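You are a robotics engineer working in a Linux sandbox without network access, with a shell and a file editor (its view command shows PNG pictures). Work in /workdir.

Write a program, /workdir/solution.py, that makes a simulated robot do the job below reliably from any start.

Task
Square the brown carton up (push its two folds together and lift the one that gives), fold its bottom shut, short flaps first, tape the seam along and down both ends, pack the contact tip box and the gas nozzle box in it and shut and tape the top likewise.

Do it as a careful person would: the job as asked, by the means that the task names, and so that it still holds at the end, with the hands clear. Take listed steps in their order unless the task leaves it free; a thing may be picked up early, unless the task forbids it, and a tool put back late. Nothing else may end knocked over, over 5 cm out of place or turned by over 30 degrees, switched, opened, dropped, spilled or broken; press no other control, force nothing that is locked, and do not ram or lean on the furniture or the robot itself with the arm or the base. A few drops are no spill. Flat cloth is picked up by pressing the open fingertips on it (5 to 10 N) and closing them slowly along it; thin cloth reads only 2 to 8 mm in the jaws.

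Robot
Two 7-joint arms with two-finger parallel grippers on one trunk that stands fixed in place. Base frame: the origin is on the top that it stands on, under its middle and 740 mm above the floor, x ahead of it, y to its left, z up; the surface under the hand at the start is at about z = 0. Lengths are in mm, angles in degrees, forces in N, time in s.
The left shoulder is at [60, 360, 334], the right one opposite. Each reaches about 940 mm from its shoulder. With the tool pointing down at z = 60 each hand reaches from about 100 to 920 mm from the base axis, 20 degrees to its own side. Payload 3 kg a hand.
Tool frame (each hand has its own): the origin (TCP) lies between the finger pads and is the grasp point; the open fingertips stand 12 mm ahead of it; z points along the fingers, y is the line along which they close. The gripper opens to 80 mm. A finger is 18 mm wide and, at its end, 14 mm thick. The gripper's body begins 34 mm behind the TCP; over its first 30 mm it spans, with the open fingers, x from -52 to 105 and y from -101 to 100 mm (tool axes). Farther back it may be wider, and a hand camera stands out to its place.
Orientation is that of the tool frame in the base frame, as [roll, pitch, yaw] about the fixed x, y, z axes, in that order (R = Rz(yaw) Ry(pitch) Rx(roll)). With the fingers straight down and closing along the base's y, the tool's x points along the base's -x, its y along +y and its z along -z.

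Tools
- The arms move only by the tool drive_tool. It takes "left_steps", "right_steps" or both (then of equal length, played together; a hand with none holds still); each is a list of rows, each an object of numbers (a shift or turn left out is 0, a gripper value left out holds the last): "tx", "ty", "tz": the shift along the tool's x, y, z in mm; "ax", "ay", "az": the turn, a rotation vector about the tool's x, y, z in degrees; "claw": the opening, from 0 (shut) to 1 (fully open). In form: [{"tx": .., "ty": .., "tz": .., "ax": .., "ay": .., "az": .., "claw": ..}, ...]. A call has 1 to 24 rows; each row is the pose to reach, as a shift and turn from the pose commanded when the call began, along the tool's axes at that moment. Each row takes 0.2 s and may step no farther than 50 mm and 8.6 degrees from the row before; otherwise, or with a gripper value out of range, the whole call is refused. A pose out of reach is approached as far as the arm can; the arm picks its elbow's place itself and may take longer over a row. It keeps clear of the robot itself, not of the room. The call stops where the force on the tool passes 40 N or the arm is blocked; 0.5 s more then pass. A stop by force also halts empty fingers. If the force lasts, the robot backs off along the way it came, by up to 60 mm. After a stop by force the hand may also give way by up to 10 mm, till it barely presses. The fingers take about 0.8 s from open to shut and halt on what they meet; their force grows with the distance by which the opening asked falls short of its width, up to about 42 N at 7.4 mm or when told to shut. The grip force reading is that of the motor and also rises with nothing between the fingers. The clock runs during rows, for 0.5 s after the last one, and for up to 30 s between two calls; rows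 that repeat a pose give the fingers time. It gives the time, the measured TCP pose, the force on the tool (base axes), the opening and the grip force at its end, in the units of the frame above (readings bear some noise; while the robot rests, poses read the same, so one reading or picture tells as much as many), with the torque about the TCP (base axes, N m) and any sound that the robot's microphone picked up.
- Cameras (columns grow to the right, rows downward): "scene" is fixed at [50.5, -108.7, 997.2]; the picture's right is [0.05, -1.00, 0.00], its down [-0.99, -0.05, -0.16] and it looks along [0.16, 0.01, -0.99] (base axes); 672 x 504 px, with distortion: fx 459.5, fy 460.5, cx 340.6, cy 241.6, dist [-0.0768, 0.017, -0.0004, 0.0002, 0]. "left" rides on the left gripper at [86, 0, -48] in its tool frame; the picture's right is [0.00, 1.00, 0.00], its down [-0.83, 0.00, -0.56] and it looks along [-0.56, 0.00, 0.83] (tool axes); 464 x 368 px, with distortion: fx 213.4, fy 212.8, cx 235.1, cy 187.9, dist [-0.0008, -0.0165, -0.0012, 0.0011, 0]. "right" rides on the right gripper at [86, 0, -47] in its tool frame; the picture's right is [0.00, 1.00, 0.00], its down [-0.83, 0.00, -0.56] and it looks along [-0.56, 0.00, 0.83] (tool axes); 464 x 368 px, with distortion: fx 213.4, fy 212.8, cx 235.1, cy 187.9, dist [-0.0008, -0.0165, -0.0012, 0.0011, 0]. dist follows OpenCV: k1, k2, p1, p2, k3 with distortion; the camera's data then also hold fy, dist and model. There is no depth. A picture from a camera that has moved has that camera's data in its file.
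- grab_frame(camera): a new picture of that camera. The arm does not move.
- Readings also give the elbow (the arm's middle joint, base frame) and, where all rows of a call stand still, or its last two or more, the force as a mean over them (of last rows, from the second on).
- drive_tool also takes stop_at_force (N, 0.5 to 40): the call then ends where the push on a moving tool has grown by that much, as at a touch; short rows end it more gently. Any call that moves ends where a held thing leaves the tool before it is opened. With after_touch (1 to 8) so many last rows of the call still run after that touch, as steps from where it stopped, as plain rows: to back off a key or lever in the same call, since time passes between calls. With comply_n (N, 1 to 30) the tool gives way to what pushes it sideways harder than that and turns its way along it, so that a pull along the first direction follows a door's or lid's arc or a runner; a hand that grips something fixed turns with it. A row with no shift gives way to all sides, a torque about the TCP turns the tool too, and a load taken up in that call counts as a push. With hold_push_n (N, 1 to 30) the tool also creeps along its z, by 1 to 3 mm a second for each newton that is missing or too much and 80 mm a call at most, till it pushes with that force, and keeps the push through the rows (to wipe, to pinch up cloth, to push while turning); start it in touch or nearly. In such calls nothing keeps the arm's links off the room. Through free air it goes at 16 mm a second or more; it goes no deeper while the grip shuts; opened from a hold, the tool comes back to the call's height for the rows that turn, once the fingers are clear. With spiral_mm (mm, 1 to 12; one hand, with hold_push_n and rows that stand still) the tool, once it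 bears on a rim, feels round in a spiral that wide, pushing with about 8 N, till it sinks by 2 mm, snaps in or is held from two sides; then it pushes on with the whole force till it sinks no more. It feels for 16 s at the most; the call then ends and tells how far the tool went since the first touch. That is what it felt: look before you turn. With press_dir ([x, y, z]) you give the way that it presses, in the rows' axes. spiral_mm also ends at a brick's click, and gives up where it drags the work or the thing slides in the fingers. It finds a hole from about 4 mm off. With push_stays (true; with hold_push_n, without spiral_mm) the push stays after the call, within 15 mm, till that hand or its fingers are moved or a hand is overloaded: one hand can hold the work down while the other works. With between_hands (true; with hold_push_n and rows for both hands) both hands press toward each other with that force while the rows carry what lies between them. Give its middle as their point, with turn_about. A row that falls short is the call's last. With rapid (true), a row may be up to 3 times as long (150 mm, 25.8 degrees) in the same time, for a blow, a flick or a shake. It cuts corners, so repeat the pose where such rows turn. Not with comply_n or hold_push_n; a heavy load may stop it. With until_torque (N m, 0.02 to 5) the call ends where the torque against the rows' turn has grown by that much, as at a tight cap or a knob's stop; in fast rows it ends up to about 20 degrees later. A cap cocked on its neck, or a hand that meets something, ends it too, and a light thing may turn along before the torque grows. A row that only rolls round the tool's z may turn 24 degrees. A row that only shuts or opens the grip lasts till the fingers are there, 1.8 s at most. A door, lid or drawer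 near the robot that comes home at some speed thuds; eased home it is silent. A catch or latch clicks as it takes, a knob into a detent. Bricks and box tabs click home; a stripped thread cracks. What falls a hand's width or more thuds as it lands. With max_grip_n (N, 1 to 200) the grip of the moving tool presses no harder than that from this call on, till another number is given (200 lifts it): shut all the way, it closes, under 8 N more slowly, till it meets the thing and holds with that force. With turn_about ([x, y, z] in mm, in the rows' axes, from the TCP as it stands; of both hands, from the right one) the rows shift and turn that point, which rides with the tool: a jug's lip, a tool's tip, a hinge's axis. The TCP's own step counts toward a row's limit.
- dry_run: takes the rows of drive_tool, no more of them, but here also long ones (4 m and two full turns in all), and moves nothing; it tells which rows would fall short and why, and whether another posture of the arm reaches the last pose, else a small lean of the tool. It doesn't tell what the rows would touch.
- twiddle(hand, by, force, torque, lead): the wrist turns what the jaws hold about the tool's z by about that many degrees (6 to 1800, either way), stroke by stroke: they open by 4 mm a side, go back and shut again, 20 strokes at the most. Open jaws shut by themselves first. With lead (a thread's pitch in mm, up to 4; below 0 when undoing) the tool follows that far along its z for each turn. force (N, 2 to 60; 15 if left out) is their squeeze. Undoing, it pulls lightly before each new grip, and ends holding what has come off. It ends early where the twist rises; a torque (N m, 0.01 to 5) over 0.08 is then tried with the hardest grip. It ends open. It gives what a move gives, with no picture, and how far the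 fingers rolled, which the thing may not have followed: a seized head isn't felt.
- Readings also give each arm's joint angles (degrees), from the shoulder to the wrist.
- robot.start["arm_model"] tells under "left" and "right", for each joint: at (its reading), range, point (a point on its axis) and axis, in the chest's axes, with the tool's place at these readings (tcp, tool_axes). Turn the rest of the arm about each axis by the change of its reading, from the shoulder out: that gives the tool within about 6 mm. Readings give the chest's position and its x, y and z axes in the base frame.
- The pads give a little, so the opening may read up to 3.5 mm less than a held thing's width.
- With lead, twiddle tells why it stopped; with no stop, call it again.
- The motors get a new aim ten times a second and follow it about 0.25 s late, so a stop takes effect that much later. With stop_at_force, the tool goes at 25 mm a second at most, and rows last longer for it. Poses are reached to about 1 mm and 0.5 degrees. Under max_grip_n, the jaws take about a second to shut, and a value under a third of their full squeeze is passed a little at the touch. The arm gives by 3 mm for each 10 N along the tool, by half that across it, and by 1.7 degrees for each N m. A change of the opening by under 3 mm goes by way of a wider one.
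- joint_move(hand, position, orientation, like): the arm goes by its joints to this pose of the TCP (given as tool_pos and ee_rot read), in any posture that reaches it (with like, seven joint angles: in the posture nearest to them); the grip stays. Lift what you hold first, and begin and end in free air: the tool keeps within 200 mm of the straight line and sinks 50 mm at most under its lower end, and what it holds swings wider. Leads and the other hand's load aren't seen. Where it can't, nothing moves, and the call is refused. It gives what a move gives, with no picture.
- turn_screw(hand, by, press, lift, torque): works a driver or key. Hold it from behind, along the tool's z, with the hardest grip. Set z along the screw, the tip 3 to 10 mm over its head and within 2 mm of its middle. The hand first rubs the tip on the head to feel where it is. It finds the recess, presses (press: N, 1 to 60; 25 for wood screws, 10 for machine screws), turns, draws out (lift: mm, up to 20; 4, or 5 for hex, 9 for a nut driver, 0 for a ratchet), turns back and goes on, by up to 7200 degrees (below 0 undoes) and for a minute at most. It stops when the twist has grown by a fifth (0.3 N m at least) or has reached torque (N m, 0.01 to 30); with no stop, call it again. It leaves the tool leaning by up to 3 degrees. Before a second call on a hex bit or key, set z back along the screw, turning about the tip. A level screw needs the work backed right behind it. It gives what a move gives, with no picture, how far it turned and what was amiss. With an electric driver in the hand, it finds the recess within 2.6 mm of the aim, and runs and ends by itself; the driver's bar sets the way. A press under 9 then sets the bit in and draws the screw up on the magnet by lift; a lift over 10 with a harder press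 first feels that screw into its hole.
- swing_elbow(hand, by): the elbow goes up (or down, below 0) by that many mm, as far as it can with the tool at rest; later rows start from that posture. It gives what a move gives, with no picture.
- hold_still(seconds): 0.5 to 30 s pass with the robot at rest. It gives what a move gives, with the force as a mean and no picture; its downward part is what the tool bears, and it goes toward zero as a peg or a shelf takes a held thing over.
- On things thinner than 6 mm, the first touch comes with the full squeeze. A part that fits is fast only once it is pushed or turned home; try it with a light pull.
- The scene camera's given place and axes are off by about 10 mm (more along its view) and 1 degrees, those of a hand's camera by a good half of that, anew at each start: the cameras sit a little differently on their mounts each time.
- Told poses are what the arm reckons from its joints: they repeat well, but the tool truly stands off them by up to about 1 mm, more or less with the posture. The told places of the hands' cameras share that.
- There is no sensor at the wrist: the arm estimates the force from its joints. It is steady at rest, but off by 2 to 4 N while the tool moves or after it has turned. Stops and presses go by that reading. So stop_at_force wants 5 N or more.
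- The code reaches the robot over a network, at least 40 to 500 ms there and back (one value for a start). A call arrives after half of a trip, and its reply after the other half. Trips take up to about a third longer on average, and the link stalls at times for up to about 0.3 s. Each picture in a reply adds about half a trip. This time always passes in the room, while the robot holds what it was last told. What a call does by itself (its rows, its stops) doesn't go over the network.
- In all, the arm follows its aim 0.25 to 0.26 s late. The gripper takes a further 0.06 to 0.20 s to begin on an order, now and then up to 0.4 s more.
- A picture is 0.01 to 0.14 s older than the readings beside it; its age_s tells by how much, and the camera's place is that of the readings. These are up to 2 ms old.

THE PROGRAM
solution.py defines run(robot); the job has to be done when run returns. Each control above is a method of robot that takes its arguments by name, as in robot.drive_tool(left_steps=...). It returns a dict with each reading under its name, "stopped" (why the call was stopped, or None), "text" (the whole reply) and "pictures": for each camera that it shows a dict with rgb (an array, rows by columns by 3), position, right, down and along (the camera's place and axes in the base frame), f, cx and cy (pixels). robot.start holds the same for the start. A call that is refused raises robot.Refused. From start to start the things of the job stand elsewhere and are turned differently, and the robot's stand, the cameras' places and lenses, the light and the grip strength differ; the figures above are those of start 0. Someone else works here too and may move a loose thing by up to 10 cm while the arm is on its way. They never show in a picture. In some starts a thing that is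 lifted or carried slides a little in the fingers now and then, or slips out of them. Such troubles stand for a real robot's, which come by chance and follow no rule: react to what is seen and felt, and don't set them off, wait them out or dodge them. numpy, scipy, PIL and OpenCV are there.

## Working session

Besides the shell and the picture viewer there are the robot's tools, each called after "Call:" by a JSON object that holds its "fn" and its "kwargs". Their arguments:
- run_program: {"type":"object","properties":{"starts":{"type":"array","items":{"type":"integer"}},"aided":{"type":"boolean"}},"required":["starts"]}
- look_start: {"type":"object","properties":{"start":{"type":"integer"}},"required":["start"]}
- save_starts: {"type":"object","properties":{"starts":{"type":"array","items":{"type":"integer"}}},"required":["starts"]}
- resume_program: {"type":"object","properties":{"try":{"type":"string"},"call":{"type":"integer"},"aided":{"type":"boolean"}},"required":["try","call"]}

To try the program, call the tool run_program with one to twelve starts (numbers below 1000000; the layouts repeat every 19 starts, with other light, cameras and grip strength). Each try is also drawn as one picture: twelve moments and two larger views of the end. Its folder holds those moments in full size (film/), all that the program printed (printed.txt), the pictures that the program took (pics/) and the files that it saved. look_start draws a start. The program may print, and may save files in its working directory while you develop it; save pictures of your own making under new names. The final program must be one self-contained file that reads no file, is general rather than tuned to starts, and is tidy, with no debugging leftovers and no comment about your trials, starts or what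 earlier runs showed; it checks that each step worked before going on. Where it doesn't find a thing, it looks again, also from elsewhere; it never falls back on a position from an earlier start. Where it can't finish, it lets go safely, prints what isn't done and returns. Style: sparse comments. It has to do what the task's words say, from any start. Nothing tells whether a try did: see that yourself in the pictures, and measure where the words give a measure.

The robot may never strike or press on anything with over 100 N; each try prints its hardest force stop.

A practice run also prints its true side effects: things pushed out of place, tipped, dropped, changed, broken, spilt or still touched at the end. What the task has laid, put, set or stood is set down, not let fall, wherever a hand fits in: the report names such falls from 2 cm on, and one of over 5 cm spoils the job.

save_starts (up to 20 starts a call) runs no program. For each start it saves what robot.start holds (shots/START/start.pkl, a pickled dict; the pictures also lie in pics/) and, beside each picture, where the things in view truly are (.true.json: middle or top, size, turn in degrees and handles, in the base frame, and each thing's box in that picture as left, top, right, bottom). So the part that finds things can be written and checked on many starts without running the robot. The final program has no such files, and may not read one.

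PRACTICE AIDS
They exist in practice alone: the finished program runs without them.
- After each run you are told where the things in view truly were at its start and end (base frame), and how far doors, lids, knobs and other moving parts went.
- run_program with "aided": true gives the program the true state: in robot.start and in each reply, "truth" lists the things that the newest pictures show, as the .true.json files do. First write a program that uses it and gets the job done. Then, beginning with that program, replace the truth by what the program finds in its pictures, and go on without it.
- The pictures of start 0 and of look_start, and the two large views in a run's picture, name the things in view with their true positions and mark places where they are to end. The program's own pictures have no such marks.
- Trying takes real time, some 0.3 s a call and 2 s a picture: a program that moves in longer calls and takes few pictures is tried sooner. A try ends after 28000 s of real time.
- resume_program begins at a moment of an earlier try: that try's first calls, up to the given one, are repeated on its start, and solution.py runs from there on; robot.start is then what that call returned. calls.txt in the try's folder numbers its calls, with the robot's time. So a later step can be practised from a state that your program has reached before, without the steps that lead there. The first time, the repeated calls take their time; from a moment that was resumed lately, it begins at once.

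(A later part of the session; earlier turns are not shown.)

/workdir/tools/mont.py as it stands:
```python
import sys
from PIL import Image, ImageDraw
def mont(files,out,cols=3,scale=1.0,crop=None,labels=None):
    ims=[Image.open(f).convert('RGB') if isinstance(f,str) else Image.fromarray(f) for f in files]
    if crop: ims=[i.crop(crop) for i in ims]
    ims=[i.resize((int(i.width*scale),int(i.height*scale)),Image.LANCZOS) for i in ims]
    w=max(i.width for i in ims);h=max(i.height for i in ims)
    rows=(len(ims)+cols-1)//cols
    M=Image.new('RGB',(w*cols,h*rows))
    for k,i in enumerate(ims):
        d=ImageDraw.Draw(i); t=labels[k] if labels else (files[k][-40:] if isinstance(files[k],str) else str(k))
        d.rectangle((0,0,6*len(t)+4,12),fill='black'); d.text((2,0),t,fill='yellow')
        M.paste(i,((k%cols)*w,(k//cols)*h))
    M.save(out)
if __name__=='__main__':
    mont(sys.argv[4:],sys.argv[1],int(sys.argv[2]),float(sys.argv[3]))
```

```bash
cd /workdir; cat src/d_eyes.py; cat src/e_job.py
```

```text
# ---------------------------------------------------------------- finding things

CARTON, GUN = 'brown carton', 'red tape gun'
BOXES = ('contact tip box', 'gas nozzle box')
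SIZE = {BOXES[0]: (70, 45, 28), BOXES[1]: (90, 35, 35), GUN: (307, 125, 58), CARTON: (340, 233, 13)}
GUN_PARTS = [(33, 7, 106, 106, 56), (-88, -18, 130, 24, 44), (115, -35, 80, 56, 54)]
RIM = {'bottom up': 162, 'upright': 94}


def outline(name):
    return np.array([(x, y, 0) for x in (-1, -.5, 0, .5, 1) for y in (-1, 0, 1)]) * SIZE[name] / 2


class Eyes(Arms):
    def __init__(self, robot):
        super().__init__(robot)
        self.at, self.stance, self.flaps, self.bottom = {}, 'flat', np.zeros(4), 0
        self.work = place(300, 80, 90)

    def note(self, name, pose):
        size = SIZE[name]
        if name == CARTON and self.stance != 'flat':
            size = (208, 233, 148) if self.stance == 'lying' else (208, 148, RIM[self.stance] + 71 * cos(self.flaps.min()))
        self.at[name] = pose
        parts = GUN_PARTS if name == GUN else [(0, 0, *size)]
        self.things[name] = [(pose @ tr(x, y, size[2] / 2), np.array(size) / 2) for x, y, *size in parts]

    def obstacles(self, but):
        """Points on the bench that belong to something else."""
        ring = np.c_[cos(np.arange(0, 360, 20)), sin(np.arange(0, 360, 20)), np.zeros(18)]
        points = [ring * 52] + [shoulder(a) * [1, 1, 0] + ring * 85 for a in ARMS] + [self.clutter]
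        return np.vstack(points + [carry(self.at[n], outline(n)) for n in self.things if n != but])

    def on_bench(self, p, margin):
        return p[0] < self.edge - margin

    def view_script(self, arm, turn, far):
        T = self.at[CARTON]
        high = {'flat': 230, 'lying': 300, 'bottom up': 340, 'upright': 290}[self.stance]
        return [{arm: tr(T[:3, 3]) @ rz(SIDE[arm] * turn) @ down([far, 0, high], 180, -10), 'claw': 80}]

    def watch(self):
        """Looks at the carton from both sides."""
        for arm in sorted(ARMS, key=lambda a: np.linalg.norm(self.aim[a][:2, 3] - self.at[CARTON][:2, 3])):
            self.perform(self.view_script, [(arm, turn, far) for turn, far in ((60, 220), (45, 220), (75, 200), (45, 280))], 6)
        if not self.spot(CARTON, 'scene', *ARMS):
            self.search(CARTON)
# ---------------------------------------------------------------- the job

TIP = (0, 0, 12)
UPRIGHT = np.array([[-1, 0, 0, 0], [0, 0, 1, 0], [0, 1, 0, 0], [0, 0, 0, 1.]])
GUN_BALLS = np.array([(33, 7, 29, 60), (95, -30, 29, 36), (140, -48, 29, 30), (-90, -18, 29, 22), (-135, -18, 29, 22)], float)
SKEWS = [rz(t) for t in (0, 12, -12)], [rx(r) @ rz(t) for r in (0, 10, -10) for t in (0, 12, -12, 24, -24)]


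def arc(angle, bite=None):
    """A flap's free edge (inward, up) from its crease, pressed in a little while it stands steep."""
    r = 71 - (np.interp(angle, [0, 45, 70], [4.5, 1, 0]) if bite is None else bite)
    return r * sin(angle) - 2 * cos(angle) * (angle > 0), r * cos(angle) + 2 * sin(angle)


def gun_at(F, x, z, lean):
    """The tape gun with its roller's middle at (x, z) over the seam, set to be drawn toward -x."""
    return F @ tr(x, 0, z) @ rz(180) @ UPRIGHT @ rz(-lean) @ tr(-141, 50, -29)


def about(T, turn):
    return tr(T[:3, 3]) @ turn @ tr(-T[:3, 3])


def raised(T, dz):
    return tr(0, 0, dz) @ T


class Job(Eyes):
    def __init__(self, robot):
        super().__init__(robot)
        self.held, self.hold = {}, {}
        self.sink = 0

    def rest(self, arm):
        if np.abs(self.joints(arm) - REST).max() > 15:
            self.enter({arm: REST})

    def back_off(self):
        """Lifts hands that are low, after a move that went wrong."""
        for arm in ARMS:
            T = self.pose(arm)
            if T[2, 3] < 260:
                self.aim[arm] = T
                self.drive(**{arm: [T @ tr(0, 0, -25), raised(T @ tr(0, 0, -25), 80)]}, step=15)

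    def still(self, name, *cameras):
        """A check: looks at a thing again, and tells whether it is about where it was."""
        def check():
            before = self.at[name]
            return self.spot(name, *cameras) and all(np.less(gap(before, self.at[name]), (10, 6)))
        return check

    def settle(self, arm, depth):
        """A check: sets `sink` so that the hand, now bearing on something, is held back by that depth."""
        def check():
            self.sink += np.clip(depth - self.lag(arm)[2], -4, 4)
            return True
        return check

    # ---- carrying

    def pick_script(self, name, arm, hold, skew, opening):
        """The jaws may come at the thing askew; it turns square to them as they shut."""
        T, self.target = self.at[name] @ about(hold, skew) @ hold, name

        def gripped():
            self.held[arm], self.hold[arm] = name, hold
            if self.holding(arm):
                del self.things[name]
                self.set_load(arm)
                return True
        return [{arm: T @ tr(0, 0, -62), 'claw': opening}, self.still(name, arm), {arm: T @ tr(0, 0, -32), 'step': 15},
                {arm: T, 'step': 5}, {arm: T, 'claw': 0, 'dwell': 4}, gripped,
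                {arm: raised(T, 20), 'step': 7}, {arm: raised(T, 62), 'step': 20}]

    def set_load(self, arm):
        name = self.held[arm]
        length, width, height = SIZE[name]
        B = GUN_BALLS if name == GUN else np.array([(s * length / 4, 0, height / 2, 28) for s in (1, -1)])
        self.load[arm] = np.c_[carry(inv(self.hold[arm]), B[:, :3]), B[:, 3]]

    def holding(self, arm):
        return abs(self.width(arm) - (22 if self.held[arm] == GUN else SIZE[self.held[arm]][1])) < 7

    def release(self, arm, opening):
        self.grip(arm, opening, dwell=3)
        self.held.pop(arm, None)
        self.load[arm] = []

    def take(self, name, arms, holds):
        """Picks a thing up with the best of these arms and holds."""
        opening = 55 if name == GUN else SIZE[name][1] + 26
        for _ in range(5):
            arms = sorted(arms, key=lambda a: abs(np.linalg.norm((self.at[name][:3, 3] - shoulder(a))[:2]) - 480))
            for arm in ARMS:
                if np.linalg.norm(self.aim[arm][:3, 3] - self.at[name][:3, 3]) > 220 or len(arms) == 1 and arm not in arms:
                    self.rest(arm)
            done = self.perform(self.pick_script, [(name, a, h, s, opening) for h in holds for s in SKEWS[name == GUN] for a in arms], 7)
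            if done and self.holding(done[1]):
                return done[1]
            for arm in list(self.held):
                self.release(arm, opening)
            if not self.spot(name, *ARMS):
                self.back_off()
                self.search(name)
        raise Trouble(f'could not pick up the {name}')

    def put_script(self, arm, spot):
        name, T = self.held.get(arm), spot @ self.hold[arm]

        def let_go():
            self.release(arm, self.width(arm) + 24)
            self.note(name, spot)
            return True
        return [{arm: raised(T, 62)}, lambda: self.check_hold(arm), {arm: raised(T, 18), 'step': 20},
                {arm: raised(T, -1), 'step': 4, 'stop_at_force': 12}, let_go, {arm: T @ tr(0, 0, -62), 'step': 20}]

    def check_hold(self, arm):
        """Whether the hand still has its thing; measures how that lies in it."""
        if not self.holding(arm):
            return False
        self.hold[arm] = self.spot_hold(arm, self.held[arm], self.hold[arm])
        self.set_load(arm)
        return True

    def put(self, arm, spots):
        """Sets the held thing down on the best of these spots; False if it was lost on the way."""
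        name = self.held[arm]
        if self.perform(self.put_script, [(arm, s) for s in spots], 9):
            return True
        self.release(arm, 80)
        self.back_off()
        self.search(name)
        return False

    def box_holds(self, name):
        return [rz(yaw) @ down([x, 0, SIZE[name][2] - 9], 0, tilt)
                for x, tilt in ((0, 0), (0, 15), (0, -12), (15, 30), (20, 45)) for yaw in (0, 180)]

    def gun_holds(self):
        return [down([x, -18, 30], yaw, tilt) for x, yaw, tilt in
                ((-52, 180, 20), (-52, 180, 5), (-55, 180, 35), (-52, 180, -5), (-52, 0, 5), (-62, 0, 15))]

    # ---- making room

    def in_way(self, name, pose):
        """Whether a thing there would stand where the carton is drawn along or worked on."""
        corners = carry(pose, outline(name))
        sweep = [mix(self.at[CARTON], self.opening_place(), s) for s in np.linspace(.1, 1, 6)]
        return to_box(corners, tr(290, 40), [140, 390, 50]).min() < 0 or \
            min(to_box(corners, T, [170, 117, 50]).min() for T in sweep) < 10

    def spare_spots(self, name, xs, ys, yaws):
        """Vacant places out of the way, the roomiest and handiest first."""
        points, found = self.obstacles(name), []
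        for spot in (place(x, y, yaw) for x in xs for y in ys for yaw in yaws):
            room = to_box(points, spot, np.array(SIZE[name]) / 2).min()
            if room > 30 and self.on_bench(spot[:3, 3], 60) and not self.in_way(name, spot):
                awkward = min(abs(np.linalg.norm(spot[:2, 3] - shoulder(a)[:2]) - 500) for a in ARMS)
                found.append((max(awkward, 120) / 3 - min(room, 75), spot))
        return [spot @ rz(turn) for _, spot in sorted(found, key=lambda f: f[0])[:14] for turn in (0, 180)]

    def shift(self, name, arms, holds, spots):
        """Moves a thing to one of the spots, with an arm and a hold that suit both ends of the way."""
        def worth(arm, hold, poses):
            return self.select(lambda T: [{arm: raised(T, 62)}, {arm: T}], [(T @ hold,) for T in poses], 9)[1]
        for arm in ARMS:
            self.rest(arm)
        found, self.target = [], name
        for hold, arm in ((h, a) for h in holds for a in arms):
            pick = worth(arm, hold, [self.at[name] @ about(hold, skew) for skew in SKEWS[name == GUN]])
            found.append((min(pick, worth(arm, hold, spots)) if pick > 0 else pick, arm, hold))
            if found[-1][0] > 9:
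                break
        _, arm, hold = max(found, key=lambda f: f[0])
        return self.put(self.take(name, [arm], [hold] + holds), spots)

    def clear_bench(self):
        for name in sorted(BOXES, key=lambda n: -self.at[n][0, 3]):
            for _ in range(3):
                if self.in_way(name, self.at[name]):
                    spots = self.spare_spots(name, range(95, 601, 25), range(-480, 481, 40), (0, 90))
                    self.shift(name, ARMS, self.box_holds(name), spots)

    def pass_gun(self):
        """Brings a tape gun that lies on the right to where the left hand can take it."""
        for _ in range(3):
            if self.at[GUN][1, 3] > 0:
                return
            spots = self.spare_spots(GUN, range(400, 601, 30), range(240, 441, 40), (90, 70, 110))
            self.shift(GUN, ['right'], self.gun_holds(), spots)
        raise Trouble('could not bring the tape gun over')

    def return_gun(self):
        for _ in range(3):
            self.spot(GUN, *ARMS)
            if all(np.less(gap(self.at[GUN], self.home), (41, 25))):
                return
            self.shift(GUN, ['left' if self.home[1, 3] > 0 else 'right'], self.gun_holds(), self.near(self.home))
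        raise Trouble('could not put the tape gun back')

    @staticmethod
    def near(T):
        return [T] + [T @ place(r * cos(a), r * sin(a), turn) for r, turns in ((18, (0,)), (30, (0, 16, -16)))
                      for turn in turns for a in (90, -90, 45, -45, 0, 180)]

    # ---- squaring

    def opening_place(self):
        side = np.sign(heading(self.at[CARTON]))
        return place(min(297, self.edge - 65), -25 * side, 99 * side)

    def drag_way(self, goal):
        """The way for the flat carton that keeps it farthest from everything else."""
        start, points = self.at[CARTON], self.obstacles(CARTON)
        room = lambda T: to_box(points, T, [170, 117, 500]).clip(None, 25)
        had = np.minimum(room(start), room(goal))
        best = (np.inf, None)
        for k in range(60):
            via = mix(start, goal, self.rng.uniform(.2, .8)) @ place(*self.rng.normal(0, [1.5 * k, 1.5 * k, k / 2]))
            way = [mix(a, b, s) for a, b in ((start, via), (via, goal)) for s in np.linspace(.2, 1, 5)]
            cost = max((had - room(T)).max() for T in way) + (gap(start, via)[0] + gap(via, goal)[0]) / 15
            if cost < best[0] and self.on_bench(via[:3, 3], 50):
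                best = (cost, via)
        return [T for T in (best[1], goal) if T is not None]

    def drag_script(self, way, arm, x, y, yaw):
        at = lambda T, z: T @ down([x, y, z - self.sink], yaw, 0, TIP)
        start, self.target = self.at[CARTON], CARTON
        way = [mix(a, b, s) for a, b in zip([start] + way, way) for s in (.5, 1)]
        return [{arm: at(start, 150), 'claw': 80}, self.still(CARTON, arm, 'scene'), {arm: at(start, 28), 'step': 25},
                {arm: at(start, 11), 'step': 4}, self.settle(arm, 2.5), {arm: at(start, 11)}, self.settle(arm, 2.5),
                {arm: [at(T, 11) for T in way], 'step': 10, 'turn': 3}, {arm: at(way[-1], 130), 'step': 25}]

    def fetch_carton(self):
        for _ in range(5):
            goal = self.opening_place()
            miss = np.abs(self.at[CARTON][:2, 3] - goal[:2, 3])
            if miss[0] < 12 and miss[1] < 30 and gap(goal, self.at[CARTON])[1] < 6:
                return
            self.sink, way = 0, self.drag_way(goal)
            arms = sorted(ARMS, key=lambda a: SIDE[a] * self.at[CARTON][1, 3])
            self.rest(arms[1])
            variants = [(way, arms[0], x, y, yaw) for y in (0, 40, -40) for x in (0, 50, -50, 100, -100) for yaw in (90, -90, 45, -45, 135, -135)]
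            if self.perform(self.drag_script, variants):
                self.note(CARTON, goal)
            self.watch()
        raise Trouble('could not draw the flat carton to the middle')

    def square_script(self, tube):
        """One hand stops a fold while the other presses the far fold toward it and carries it up and over."""
        flat, self.target = self.at[CARTON] @ tr(-70), CARTON
        lifter = 'left' if heading(flat) > 0 else 'right'
        stopper = OTHER[lifter]
        far = lambda C, x, z: C @ down([x, 0, z], 180, 8, (-9, 0, 12))
        near = lambda C, x, z, tilt=3: C @ down([x, 0, z + 18 * sin(tilt)], 0, -tilt, (-9, 0, 12))
        over = lambda a, dz=0: far(tube, 98.5 + 140 * cos(a), dz + 2 + 139 * sin(a))
        swing = {lifter: [], stopper: [], 'step': 6, 'turn': 2}
        for a, squeeze, tilt, z in ((2, 23, 3, 1), (6, 22, 3, 1), (12, 18, 3, 1), (20, 12, 3, 1), (30, 8, 5, 1), (45, 6, 10, 1),
                                    (60, 4, 17, 1), (72, 3, 24, 1), (84, 2, 33, 6), (96, 2, 38, 11)):
            C = mix(flat, tube, min(1, 1 - cos(a)))
            swing[lifter].append(far(C, 98.5 + 140 * cos(a) + 2 * sin(a) - squeeze / 2, 2 + 139 * sin(a)))
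            swing[stopper].append(near(C, squeeze / 2 - 100 - 3 * sin(a), z, tilt))
        return [{lifter: far(flat, 258, 100), stopper: near(flat, -118, 100), 'claw': 80}, self.still(CARTON, *ARMS),
                {lifter: far(flat, 256, 22), stopper: near(flat, -116, 16), 'step': 25},
                {lifter: far(flat, 255, 7), stopper: near(flat, -115, 1.5), 'step': 4},
                {lifter: far(flat, 238, 7), stopper: near(flat, -100, 1), 'step': 4}, swing,
                {lifter: over(102, -2), stopper: near(tube, -118, 14, 38), 'step': 4},
                {stopper: [near(tube, -155, 25, 35), near(tube, -185, 90, 25)], 'step': 15},
                {lifter: [over(a) for a in (112, 122, 128)], 'step': 8},
                {lifter: over(138), 'step': 3, 'stop_at_force': 15},
                {lifter: [over(a, (135 - a) / 2) for a in (125, 110, 90)] + [over(85, 60)], 'step': 8}]

    def square(self):
        for _ in range(4):
            self.fetch_carton()
            side = np.sign(heading(self.at[CARTON]))
            x = self.opening_place()[0, 3]
            done = self.perform(self.square_script, [(place(x, y * side, 90 * side),) for y in (45, 25)])
            if done:
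                self.stance, self.bottom = 'lying', -side
                self.note(CARTON, place(*done[0][:2, 3], 90))
                self.watch()
                return
            self.back_off()
            self.watch()
        raise Trouble('could not square the carton')

    # ---- turning over

    def roll_script(self, angle, grip, roll, lean):
        """Both hands take the carton by its ends and roll it about its length."""
        turns, self.target = np.linspace(0, angle, 1 + int(abs(angle)) // 15), CARTON
        a = np.abs(turns)
        if abs(angle) == 90:
            high = 74 * cos(a) + 116 * sin(a)
        else:
            high = np.maximum(74 * sin(a) + np.maximum(116 * cos(a), -50 * cos(a)), np.interp(a, [0, 90, 130, 180], [0, 118, 100, 0]))
        high[1:-1] += 12

        def hands(rows, out):
            def hand(arm, i):
                s = turns[i] / angle
                T = tr(30 * sin(180 * s), 0, high[i]) @ mix(self.at[CARTON], self.work, s) @ rx(turns[i]) @ tr(0, 0, grip) @ rx(roll)
                tilt = -15 * cos(roll + turns[i]) - lean * sin(roll + turns[i])
                return T @ rz(90 - 90 * SIDE[arm]) @ tr(104 + out + 9 * abs(sin(tilt))) @ ry(tilt - 90) @ tr(0, 0, -12)
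            return {arm: [hand(arm, i) for i in rows] for arm in ARMS}
        return [dict({a: w[0] for a, w in hands([0], 35).items()}, claw=40), self.still(CARTON, 'scene'), dict(hands([0], 5), step=20),
                dict(hands([0], -3.5), step=3), dict(hands(range(1, len(a) - 1), -3.5), step=15, turn=5),
                dict(hands([-1], -3.5), step=6, turn=3), dict(hands([-1], 4), step=4), dict(hands([-1], 35), step=20)]

    def turn_over(self):
        angle = 90 * self.bottom if self.stance == 'lying' else 180
        grip, rolls = {-90: (40, (-30, -20)), 90: (35, (-135, -125)), 180: (-13, (-165, -180))}[angle]
        variants = [(angle, grip, roll, lean) for roll in rolls for lean in (15, 25)]
        for _ in range(3):
            if self.perform(self.roll_script, variants):
                self.stance, self.flaps = 'upright' if angle == 180 else 'bottom up', np.zeros(4)
                self.note(CARTON, self.work)
                self.watch()
                return
            self.watch()
        raise Trouble('could not turn the carton over')

    # ---- flaps

    def rim(self):
        self.target = CARTON
        return self.at[CARTON] @ tr(0, 0, RIM[self.stance])

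    def short_script(self, end, arm, side):
        def at(*a):
            inward, up = arc(*a)
            return self.rim() @ down([end * (102 - inward), side * 33, up - 4], -90 * side, 0, TIP)
        return [{arm: at(0, -35), 'claw': 0}, self.still(CARTON, OTHER[arm], 'scene'), {arm: at(0, -3), 'step': 20}, {arm: at(0), 'step': 3},
                {arm: [at(a) for a in (10, 20, 30, 45, 60, 75, 90, 104)], 'step': 7},
                {arm: [at(80, 0), at(55, -5), at(35, -55)], 'step': 15}]

    def long_pose(self, side, x, tilts, angle, bite=None, out=0):
        inward, up = arc(angle, bite)
        tilt = np.interp(angle, [0, 30, 90], tilts)
        return self.rim() @ down([x, side * (72 - inward + out), up + 3 * sin(tilt)], -90 * side, -tilt, TIP)

    def first_long_script(self, side, arm):
        """One hand keeps both short flaps down till the long flap that the other folds has caught them."""
        holder = OTHER[arm]
        hold = lambda z, x=0: self.rim() @ down([x * SIDE[holder], -side * 35, z], 90 * side, 0, TIP)
        at = lambda *a: self.long_pose(side, 55 * SIDE[arm], (20, 35, 20), *a)
        return [{holder: hold(105), arm: at(0, -40, 70), 'claw': {holder: 80, arm: 0}},
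                {holder: hold(45), 'step': 20}, {holder: hold(-1), 'step': 6},
                {arm: [at(0, -20), at(0, -3)], 'step': 20}, {arm: at(0), 'step': 3},
                {arm: [at(a) for a in (10, 20, 30)], 'step': 5},
                {holder: [hold(105), hold(130, 190)], 'step': 25},
                {arm: [at(a) for a in (45, 60, 75, 90)], 'step': 7},
                {arm: [at(70, 0), at(45, -5), at(25, -50)], 'step': 15}]

    def second_long_script(self, side, arm, tilt):
        at = lambda *a: self.long_pose(side, 0, (tilt,) * 3, *a)
        return [{arm: at(0, -35), 'claw': 0}, self.still(CARTON, OTHER[arm], 'scene'), {arm: at(0, -3), 'step': 20}, {arm: at(0), 'step': 3},
                {arm: [at(a) for a in (10, 20, 30, 45, 60, 75, 90)], 'step': 7},
                {arm: [at(70, 0), at(45, -5), at(25, -50)], 'step': 15}]

    def fold(self):
        """Creases the flaps, each till it stays bent: the short ones, then the long ones."""
        for _ in range(9):
            f = self.flaps
            if f[:2].min() < 30:
                end = 1 if f[0] < 30 else -1
                done = self.perform(self.short_script, [(end, a, s) for a in ('right', 'left') for s in (-1, 1)])
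                f[(1 - end) // 2] = 60 * bool(done)
            elif f[2:].max() < 22:
                done = self.perform(self.first_long_script, [(s, a) for s in (-1, 1) for a in ARMS])
                if done:
                    f[2 + (1 - done[0]) // 2] = 40
            elif f[2:].min() < 22:
                side = 1 if f[2] < 22 else -1
                done = self.perform(self.second_long_script, [(side, a, t) for a in ('right', 'left') for t in (10, 25)])
                f[2 + (1 - side) // 2] = 40 * bool(done)
            else:
                return
            if not done:
                self.back_off()
            self.watch()
        raise Trouble('could not fold the flaps')

    # ---- taping

    def tape_script(self, tilt, yaw, lean):
        """The left hand draws the gun up one end, along the seam and down the other; the right holds the carton."""
        F = self.rim()
        gun = lambda *a: gun_at(F, *a) @ self.hold['left']
        seam = lambda y, z: F @ down([-45, y, z + 4.5], 0, -tilt, TIP)
        flap = lambda y, z: F @ down([40, y, z + 4.5], yaw, lean * sin(yaw), TIP)
        check = lambda: self.check_hold('left')
        return [{'left': gun(170, -30, 95), 'right': seam(0, 100)}, check, {'right': seam(0, 55), 'step': 20, 'claw': 80},
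                {'right': seam(0, -3), 'step': 6}, {'left': gun(124, -48, 95), 'step': 12}, {'left': gun(110, -48, 95), 'step': 3},
                {'left': gun(110, 0, 95), 'step': 5},
                {'left': [gun(104 + 6 * cos(a), 2 + 11 * sin(a), 95 - a / 6) for a in (0, 30, 60, 90)], 'step': 3},
                {'left': gun(75, 11.5, 80), 'step': 6},
                {'right': [seam(0, 30), seam(150, 30), flap(150, 40)], 'step': 20}, check,
                {'left': [gun(30, 11, 70), gun(-95, 10, 45)], 'step': 8, 'turn': 3},
                {'right': [flap(50, 40), flap(50, 12)], 'step': 20}, {'right': flap(50, -4), 'step': 4}, check,
                {'left': [gun(-104 - 7 * cos(a), 2 + 9 * sin(a), 40) for a in (90, 60, 30, 0)], 'step': 3},
                {'left': gun(-111, -48, 40), 'step': 5}, check,
                {'left': gun(-111, -48, 62), 'turn': 3}, check, {'left': gun(-140, -40, 62), 'step': 6}, check,
                {'left': gun(-160, 60, 65), 'step': 15}, {'right': flap(60, 90), 'step': 20}]

    def tape(self):
        for _ in range(3):
            self.take(GUN, ['left'], self.gun_holds()[:3])
            origin = self.at[GUN]
            if self.home[1, 3] > 0:
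                origin = self.home if self.stance == 'upright' else tr(0, max(0, 470 - self.home[1, 3])) @ self.home
            done = self.perform(self.tape_script, [(t, y, l) for t in (30, 15) for y in (90, -90) for l in (25, 35)])
            self.flaps[:] = 90
            self.rest('right')
            self.put('left', self.near(origin))
            self.watch()
            if done:
                return
        raise Trouble('could not tape the seam')

    # ---- packing

    def pack_script(self, arm, x, yaw):
        T = self.rim() @ down([x, 0, 0], yaw)
        return [{arm: raised(T, 125)}, lambda: self.check_hold(arm), {arm: raised(T, 45), 'step': 12},
                lambda: self.release(arm, self.width(arm) + 14) or True, {arm: raised(T, 125), 'step': 20}]

    def pack(self):
        for name, x in zip(BOXES, (-40, 40)):
            arm = self.take(name, ARMS, self.box_holds(name))
            self.rest(OTHER[arm])
            self.perform(self.pack_script, [(arm, x, yaw) for yaw in (90, -90)])
        self.watch()

    def steps(self):
        return [('find the things', self.survey), ('bring the tape gun over', self.pass_gun), ('make room', self.clear_bench),
                ('square the carton', self.square), ('stand it bottom up', self.turn_over), ('fold the bottom', self.fold),
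                ('tape the bottom', self.tape), ('stand it upright', self.turn_over), ('pack the boxes', self.pack),
                ('fold the top', self.fold), ('tape the top', self.tape), ('put the tape gun back', self.return_gun)]
```

```bash
cd /workdir; cat tools/dev.py; cat tools/lg.sh tools/lk.py exp/all.sh; cat solution.py
```

```text
"""dev harness: loads src/*.py into one namespace, adds logging and truth"""
import sys,glob,os,time,threading,pickle
for _f in sorted(glob.glob('/workdir/src/[a-z]_*.py')): exec(compile(open(_f).read(),_f,'exec'))
np.set_printoptions(precision=1,suppress=True,linewidth=200)
def guard(sec):
    def bite(): print('WATCHDOG',flush=True);os._exit(3)
    t=threading.Timer(sec,bite);t.daemon=True;t.start()
def log(s,arms,tag=''):
    r=s.now
    for a in arms:
        print(f"{r['time']:.0f} {tag}{a[0]} p{np.round(r[a+'_tool_pos']).astype(int)} lag{s.lag(a)} {gap(s.pose(a),s.aim[a])[1]:.1f}d F{np.round(s.force(a)).astype(int)} w{s.width(a):.0f} q{np.round(s.joints(a)).astype(int)}",(r['stopped'] or '')[:95],*[f'{k}:{v}' for k,v in r.items() if not k.startswith(('left','right','chest','time','text','stop','truth','pictures'))])
def patch():
    d0=Arms.drive;s0=Arms.swing;c0=Arms.select
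    def drive(s,*a,**k):
        ok=d0(s,*a,**k);log(s,[x for x in ARMS if x in k],'' if ok else 'FAIL ');return ok
    def swing(s,arm,A,B):
        n=s.now;ok=s0(s,arm,A,B)
        if not ok:log(s,[arm],f'swing want{B.round()} ')
        return ok
    def select(s,write,v,*a):
        t=time.time();r=c0(s,write,v,*a);P=r[2]
        if write.__name__ not in('view_script','<lambda>'):print(' >',write.__name__,[x for x in r[0] or() if not isinstance(x,(np.ndarray,list))],'%.0f'%r[1],*([] if P is None else [f"{a[0]}{p[0].round().astype(int)} m{leeway(p).min():.0f} c{s.clearance(a,p,True,len(P)==1).min():.0f}" for a,p in P.items()]),'%.1fs'%(time.time()-t))
        return r
    Arms.drive,Arms.swing,Arms.select=drive,swing,select
class Truth:
    def __init__(s,robot):s.robot=robot;s.t={}
    def __call__(s,*cams,show=True):
        new={}
        for c in cams or('scene',):
            r=s.robot.grab_frame(camera=c)
            new.update({t['name'].replace('brown carton','c').replace(' flap','').replace('bottom','bot'):t for t in r.get('truth',[])})
        s.t=new
        if show:
            o=[f"{n[2:]}={t['now']:.0f}" for n,t in sorted(new.items()) if 'now' in t and(abs(t['now'])>.6) and n not in('c back wall','c right wall')]
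            K=s.K()
            if K is not None:o.append(f"K{K[:3,3].round()} x{K[:3,0].round(2).tolist()} y{K[:3,1].round(2).tolist()}")
            o+=[str(t) for n,t in new.items() if 'tape' in n and 'gun' not in n]
            print('   T:','; '.join(o))
        return new
    def K(s):
        """square carton's frame (centre of the walls) from the parts in view"""
        M={'c':(0,0,-72),'c back wall':(0,0,72),'c left wall':(-102,0,0),'c right wall':(102,0,0)};A=[];B=[]
        for n,p in M.items():
            if n in s.t:A.append(p);B.append(s.t[n]['centre'])
        for w,p in(('front',(0,45.5,-72)),('back',(0,45.5,72)),('left',(-102,41.5,0)),('right',(102,41.5,0))):
            for e,k in(('top',1),('bot',-1)):
                if f'c {w} {e}' in s.t:A.append(np.array(p)*[1,k,1]);B.append(s.t[f'c {w} {e}']['pivot'])
        if len(A)<3:return None
        A=np.array(A,float);B=np.array(B,float);R=Rotation.align_vectors(B-B.mean(0),A-A.mean(0))[0].as_matrix()
        T=np.eye(4);T[:3,:3]=R;T[:3,3]=B.mean(0)-R@A.mean(0);return T
class Fake:
    """kinematic stand-in for the robot"""
    class Refused(Exception):pass
    def __init__(s,n=7):
        s.start=pickle.load(open(f'/workdir/shots/{n}/start.pkl','rb'));s.q={a:np.array(s.start[a+'_joint angles'],float) for a in ARMS};s.t=0;s.w={a:80 for a in ARMS}
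        s.T={a:frames(a,s.q[a])[7] for a in ARMS};s.start={**s.start,**s.out()}
    def out(s):
        r={'time':s.t,'stopped':None}
        for a in ARMS:
            T=frames(a,s.q[a])[7];r.update({a+'_tool_pos':T[:3,3],a+'_ee_rot':Rotation.from_matrix(T[:3,:3]).as_euler('xyz',degrees=True),a+'_joint angles':s.q[a],a+'_ft_force':[0,0,0],a+'_grip_width':s.w[a]})
        return r
    def joint_move(s,hand,position,orientation,like):
        s.t+=1.2+np.abs(s.q[hand]-like).max()/45;s.q[hand]=np.array(like);s.T[hand]=frames(hand,s.q[hand])[7];return s.out()
    def drive_tool(s,**k):
        for a in ARMS:
            rows=k.get(a+'_steps')
            if rows:
                path=[s.T[a]@tr(d['tx'],d['ty'],d['tz'])@rot([d['ax'],d['ay'],d['az']]) for d in rows];P=track(a,s.q[a],path)[0]
                if leeway(P).min()<1:print('!!! LIMIT',a,P[leeway(P).argmin()].round())
                s.q[a]=P[-1];s.T[a]=path[-1];n=len(rows)
                if 'claw' in rows[-1]:s.w[a]=rows[-1]['claw']*80
        s.t+=.7+.2*n;return s.out()
    def grab_frame(s,camera):return {}
    def hold_still(s,seconds):return s.out()
def hand_parts(w):
    P={'body':(tr(0,0,-46),[22,101,12]),'body2':(tr(0,0,-82),[30,101,26]),'block':(tr(-40,0,-61),[12,17,19]),'cam':(tr(92,0,-60)@ry(-34),[12,12,12]),
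       'stalk':(tr(57,0,-80)@ry(-25),[32,5,5]),'bump':(tr(-55,0,-126),[30,25,16])}
    for k in range(4):P[f'wrist{k}']=(tr(0,0,-135)@rz(22.5*k),[44,9,25]);P[f'link{k}']=(tr(0,0,-225)@rz(22.5*k),[51,10,65])
    for s in(1,-1):P[f'pad{s}']=(tr(0,s*(w/2+7),2),[9,7,10]);P[f'fin{s}']=(tr(0,s*(w/2+15),-21),[10,11,13])
    return P
def _pts(T,h):
    g=np.stack(np.meshgrid(*[np.linspace(-x,x,int(x/3)+2) for x in h]),-1).reshape(-1,3);return carry(T,g[(np.abs(g)>=np.array(h)-1e-6).any(1)])
def nearest(A,B,n=2):
    o=[]
    for a,(Ta,ha) in A.items():
        p=None
        for b,(Tb,hb) in B.items():
            if np.linalg.norm(Ta[:3,3]-Tb[:3,3])>np.linalg.norm(ha)+np.linalg.norm(hb)+40:continue
            if p is None:p=_pts(Ta,ha)
            o.append((round(float(to_box(p,Tb,np.array(hb)).min())),a,b))
    return sorted(o)[:n]
def hand_at(T,w,skip=()):return {k:(T@A,h) for k,(A,h) in hand_parts(w).items() if not k.startswith(skip)}
def carton_parts(F,short=(0,0),long=(0,0),foot=0):
    """F at long pivots; flaps: +x,-x / +y,-y"""
    P={}
    for k,s in enumerate((1,-1)):
        P[f'swall{s}']=(F@tr(102*s,0,-47.5),[2,72,43.5]);P[f'lwall{s}']=(F@tr(0,72*s,-45.5),[102,2,45.5])
        P[f'sflap{s}']=(F@tr(102*s,0,-4)@ry(-s*short[k])@tr(0,0,35.5),[2,67,35.5]);P[f'lflap{s}']=(F@tr(0,72*s,0)@rx(s*long[k])@tr(0,0,35.5),[100,2,35.5])
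    return P

class Spy:
    def __init__(s,r):s.r=r;s.start=r.start;s.Refused=r.Refused
    def __getattr__(s,n):
        f=getattr(s.r,n)
        def g(**k):
            try:return f(**k)
            except s.Refused as e:print('REFUSED',n,k.get('hand'),np.round(k.get('like',0)),e);raise
        return g
def true_hold(j,t,arm,hold):
    d=t(arm,show=False).get('red tape gun')
    if d is None:print('no gun');return hold
    G=j.pose(arm)@inv(hold);c,h=carry(inv(G),[d['centre'],d['handles'][0]]);v=c-h
    D=tr(c[0],0,c[2])@ry(-np.degrees(np.arctan2(v[2],v[0])));print('  gun slip',c,'%.0f deg'%np.degrees(np.arctan2(v[2],v[0])),h)
    return inv(D)@hold

sys.path.insert(0,'/workdir/tools')
from layouts import layout
GUNS={1:(110,537,165),9:(246,475,180),10:(246,475,180),14:(246,475,180)}
EDGE={1:355,4:355,7:440}
def flat_from(t):
    d=t['brown carton inside'];return place(*d['top'][:2],d['yaw'])@tr(70)
def prior(j,n):
    """room and first places from the saved truth"""
    o=layout(n%19)
    for b in BOXES:j.note(b,place(*o[b]['centre'][:2],o[b]['yaw']))
    j.note(CARTON,flat_from(o))
    j.note(GUN,place(*o[GUN]['centre'][:2],o[GUN]['yaw']) if GUN in o else place(*GUNS[n%19]));j.home=j.at[GUN]
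    j.clutter=np.zeros((0,3));j.edge=EDGE.get(n%19,430)
    if n%19 in(0,2,6,8,16):
        L=place(*o['leaflet']['centre'][:2],o['leaflet']['yaw']+90)
        j.room['leaflet']=(L@tr(0,0,128)@ry(36.2),np.array([5,210,160]));j.edge=750
        j.clutter=carry(L,[(x,y,0) for x in(-94,0) for y in range(-210,211,30)]);j.bounds=np.array([[-350,-735],[750,800.]])
    else:
        j.bounds=np.array([[-280,-800],[800,700.]]);j.room['leaflet']=(tr(-230,200,128),np.array([100,220,128]))
    j.work=place(min(300,j.edge-82),80,90)
class Blind(Job):
    """believes its own notes: for the kinematic stand-in"""
    def survey(s):prior(s,s.n)
    def spot(s,name,*c):s.note(name,s.at[name]);return True
    def search(s,name):pass
    def spot_hold(s,arm,name,hold):return hold
    def holding(s,arm):return True
    def settle(s,arm,d):return lambda:True
class Aided(Job):
    """perceives through the truth, and keeps the pictures"""
    count=0
    def survey(s):prior(s,s.n)
    def shoot(s,what,cams,**more):
        pics,t={},{}
        for c in cams:
            r=s.robot.grab_frame(camera=c);pics[c]=r['pictures'][c];t.update({x['name']:x for x in r.get('truth',[])})
        s.count+=1
        pickle.dump(dict(what=what,pics=pics,truth=t,now={k:v for k,v in s.now.items() if k not in('pictures','truth')},at=dict(s.at),stance=s.stance,flaps=s.flaps.copy(),bottom=s.bottom,hold=dict(s.hold),held=dict(s.held),**more),open(f'look{s.count:03d}.pkl','wb'))
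        return t
    def spot(s,name,*cams):
        t=s.shoot(name,cams);p=true_pose(t,name,s)
        if p is None:print('   unseen',name);s.note(name,s.at[name]);return True
        s.note(name,p);print('   see',name,s.stance if name==CARTON else'',p[:2,3],'%.1f'%heading(p),s.flaps if name==CARTON else'',*[f"{k[13:]}={v['now']:.0f}" for k,v in t.items() if 'right wall' in k or 'left wall' in k])
        return True
    def search(s,name):s.spot(name,'scene',*ARMS)
    def spot_hold(s,arm,name,hold):
        d=s.shoot('hold',[arm]+(['scene'] if name==GUN else []),arm=arm).get(name)
        if d is None:print('   unseen',name);return hold
        G=s.pose(arm)@inv(hold)
        if name!=GUN:print('   slip',carry(inv(G),d['centre'])-[0,0,SIZE[name][2]/2]);return hold
        c,h=carry(inv(G),[d['centre'],d['handles'][0]]);v=c-h;a=np.degrees(np.arctan2(v[2],v[0]));print('   gun slip',c-[0,0,29],'%.0f deg'%a)
        return inv(tr(c[0],0,c[2])@ry(-a)@tr(0,0,-29))@hold if abs(c[0])+abs(c[2]-29)+abs(a)>3 else hold
def true_pose(t,name,s):
    if name!=CARTON:return place(*t[name]['centre'][:2],t[name]['yaw']) if name in t else None
    if s.stance=='flat':return flat_from(t) if 'brown carton inside' in t else None
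    T=Truth(None);T.t={k.replace('brown carton','c').replace(' flap','').replace('bottom','bot'):v for k,v in t.items()};K=T.K()
    if K is None:return None
    F=place(K[0,3],K[1,3],90+wrap(heading(K)-90,180))
    for k,v in t.items():
        if 'flap' in k and s.stance in RIM:
            p=carry(inv(F),v['pivot'])
            if p[2]>RIM[s.stance]-15:s.flaps[(0 if p[0]>0 else 1) if abs(p[0])>50 else(2 if p[1]>0 else 3)]=v['now']
    return F
def trial(robot,n,first=0,last=99,setup=None,limit=3000):
    if n is None:n=int(os.getcwd().split('start')[-1])
    if not isinstance(robot,Fake):sys.stdout=open('log.txt','w',buffering=1)
    guard(limit);patch();j=(Blind if isinstance(robot,Fake) else Aided)(Spy(robot));j.n=n
    if first:prior(j,n)
    if setup:setup(j)
    for name,step in j.steps()[first:last]:
        print('=====',name,'%.0f'%j.now['time'],time.strftime('%X'),flush=True)
        try:step()
        except Exception as e:
            import traceback;traceback.print_exc(file=sys.stdout);print('FAILED',name,repr(e),file=sys.__stdout__);break
    return j

def why(j,arm,P):
    """which ball and row has the least clearance"""
    c=j.clearance(arm,P,True,False);i=c.argmin();C,R=balls(arm,P[i],j.load[arm]);o=[]
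    for n,b in list(j.room.items())+[(n,b) for n,bs in j.things.items() for b in bs]:
        d=to_box(C,*b)-R
        if n in j.things:d=d[:HAND]
        o.append((round(d.min()),n,int(d.argmin())))
    o.append((round(apart(C[9:],R[9:],*balls(arm,P[i],table=STUMP))-18),'stump',0))
    o.append((round((C[:HAND,2]-R[:HAND]).min()),'table',0))
    return f'{arm} row {i}/{len(P)} c{c.min():.0f} leeway {leeway(P).min():.0f} {sorted(o)[:2]}'
# lg.sh RUN START FROM TO : log lines between two patterns
f=$(ls -d /workdir/runs/$1_start$2)/log.txt; sed -n "/$3/,/${4:-ZZZZ}/p" $f | sed 's/  */ /g;s/\[ /[/g;s/brown carton/c/g;s/stopped in row/STOP/;s/; the commanded.*//' | if [ -z "$Q" ]; then sed 's/ q\[[^]]*\]//'; else cat; fi | cut -c1-${W:-150}
"""lk.py run start slice [cams] [cols] [scale]: montage of saved looks"""
import sys,glob,pickle,numpy as np,cv2
sys.path.insert(0,'/workdir/tools')
from mont import mont
a=sys.argv[1:]+['']*4
f=sorted(glob.glob(f'/workdir/runs/{a[0]}_start{a[1]}/look*.pkl'));f=eval('[f[i] for i in %s]'%a[2]) if a[2][0]=='[' else eval('f[%s]'%a[2])
ims=[];lab=[]
for x in f:
    d=pickle.load(open(x,'rb'))
    for c,p in d['pics'].items():
        if not a[3] or c in a[3]:
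            im=np.asarray(p['rgb'],'u1');ims.append(cv2.resize(im,(im.shape[1]*368//im.shape[0],368),interpolation=cv2.INTER_AREA));lab.append(f"{x[-7:-4]} {c} {d['what']} t{d['now']['time']:.0f}")
mont(ims,'/workdir/v/a.png',int(a[4] or 4),float(a[5] or 1),labels=lab)
export OMP_NUM_THREADS=1; cd /workdir; (python3 exp/all.py $1 > /tmp/l.txt 2>&1 & python3 exp/all.py $2 > /tmp/r.txt 2>&1; wait); cat /tmp/l.txt /tmp/r.txt | sed 's/first_long/fl/g;s/second_long/sl/g;s/short/s/g'; date
exec(open('/workdir/tools/dev.py').read())
def run(robot):
    trial(robot,None,limit=2000)
```

```bash
cd /workdir; bash tools/lg.sh 039 13 "tape the bottom" | head -70; tail -5 runs/039_start13/calls.txt; grep -n "" runs/039_start13/calls.txt | wc -l
```

```text
===== tape the bottom 453 16:35:09
 > pick_script ['red tape gun', 'left', 55] 15 l[-13 8 -8 150 -14 40 -19] m21 c86 0.0s
464 l p[534 401 400] lag[0.3 -0.1 0. ] 0.2d F[-2 -5 -1] w55 
 see red tape gun [322. 507.] 170.0 right wall=90
467 l p[387 514 60] lag[-0. -0.2 -0.3] 0.4d F[-1 -5 1] w55 
469 l p[376 516 30] lag[0.2 0.4 -0.1] 0.3d F[-2 -5 0] w55 
471 l p[376 516 30] lag[0.2 0.4 -0. ] 0.2d F[-4 -4 0] w22 
472 l p[376 516 50] lag[-0.5 0.1 -0.1] 0.2d F[0 -4 -5] w22 
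473 l p[377 516 93] lag[0.4 -0.1 0.6] 0.3d F[-1 -4 -5] w22 
 > tape_script [15, 90, 25] -1 l[16 -12 -11 142 8 119 -176] m31 c56 r[-50 46 111 147 -49 49 4] m14 c-4 10.4s
REFUSED joint_move left [16. -12. -11. 142. 8. 119. -176.] it found no way there; nothing moved
 gun slip [1.6 -0.7 0.1] 0 deg
497 r p[266 43 233] lag[-0.3 -0.4 -0.1] 0.2d F[0 -4 -3] w80 
499 r p[267 45 180] lag[0.8 1.2 5.2] 0.4d F[2 -1 13] w78 
501 l p[258 264 303] lag[-0. 0.1 -0.6] 0.1d F[3 0 -5] w22 
503 l p[259 251 304] lag[0. 1.1 0. ] 1.5d F[2 4 -6] w22 
505 l p[259 251 351] lag[0.2 1.1 -0.4] 1.4d F[1 2 -6] w22 
510 l p[261 194 371] lag[-0.2 0.2 0.2] 0.5d F[3 1 -3] w22 heard:rip
512 l p[262 165 372] lag[0.2 0.1 2.8] 0.2d F[2 0 5] w22 heard:rip
517 r p[108 126 217] lag[0.3 0.1 -0.3] 0.4d F[1 -2 -1] w80 
 gun slip [0.7 -1.1 0.6] 0 deg
526 l p[274 -118 332] lag[0.7 -0.3 0.7] 0.2d F[1 -3 -1] w22 heard:rip, rip
528 r p[208 129 189] lag[0.2 0. 0. ] 0.2d F[-1 -1 0] w80 
529 r p[207 129 178] lag[-0.1 0. 5.1] 0.1d F[2 -8 16] w80 
 gun slip [-0.3 1.3 -0.2] 0 deg
533 l p[274 -148 313] lag[-0.3 -0.9 0.5] 0.7d F[0 -4 -3] w22 
536 l p[275 -151 270] lag[0.5 -4.8 7.8] 2.2d F[3 -19 17] w26 heard:rip
 gun slip [-6.7 9.2 1.7] 3 deg
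538 l p[272 -83 303] lag[0.2 -4.4 9.3] 2.4d F[3 -16 20] w29 
 > put_script ['left'] 14 l[-22 4 -2 156 -16 36 -20] m18 c84 0.0s
 gun slip [4.5 -0.9 5.6] 5 deg
556 l p[374 516 48] lag[-0.2 -0.3 0.4] 0.1d F[-2 -4 -5] w22 
558 l p[374 516 29] lag[-0.1 0.2 0.8] 0.0d F[-1 1 -2] w22 
560 l p[374 516 28] lag[0. 0.1 -0.2] 0.0d F[-1 1 0] w46 
561 l p[386 514 90] lag[-0.4 -0.1 0.2] 0.0d F[0 1 0] w46 
562 l p[386 514 90] lag[-0.4 -0. 0.1] 0.0d F[-1 1 0] w80 
566 r p[533 -401 400] lag[-0.1 -0. -0.3] 0.2d F[0 -4 -5] w80 
 see c bottom up [248.8 151.5] 113.4 [89.8 89.8 90.2 90.2] right wall=90 left wall=90
 > pick_script ['red tape gun', 'left', 55] 15 l[-12 8 -9 150 -14 40 -19] m21 c86 0.0s
575 l p[533 402 400] lag[0.1 0.3 -0.3] 0.3d F[0 3 -1] w55 
 see red tape gun [322. 509.] 170.0 
578 l p[387 516 60] lag[-0. -0.3 -0.3] 0.2d F[0 0 1] w55 
580 l p[377 518 30] lag[0.6 0.1 -0.2] 0.2d F[1 1 1] w55 
582 l p[377 518 30] lag[0.6 0. -0.1] 0.1d F[1 1 0] w22 
583 l p[376 518 50] lag[-0.3 -0.2 -0. ] 0.2d F[-2 0 -4] w22 
584 l p[376 518 92] lag[-0. 0.1 -0.3] 0.2d F[-1 2 -5] w22 
 > tape_script [] -99 0.9s
Traceback (most recent call last):
 File "<string>", line 187, in trial
 File "/workdir/src/e_job.py", line 414, in tape
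 done = self.perform(self.tape_script, [(t, y, l) for t in (30, 15) for y in (90, -90) for l in (25, 35)])
 File "/workdir/src/b_arms.py", line 233, in perform
 raise Trouble('the arms cannot follow the planned move')
<run_path>.Trouble: the arms cannot follow the planned move
348 578.1 s drive_tool
349 580.1 s drive_tool
350 582.1 s drive_tool
351 583.3 s drive_tool
352 584.5 s drive_tool
352
```

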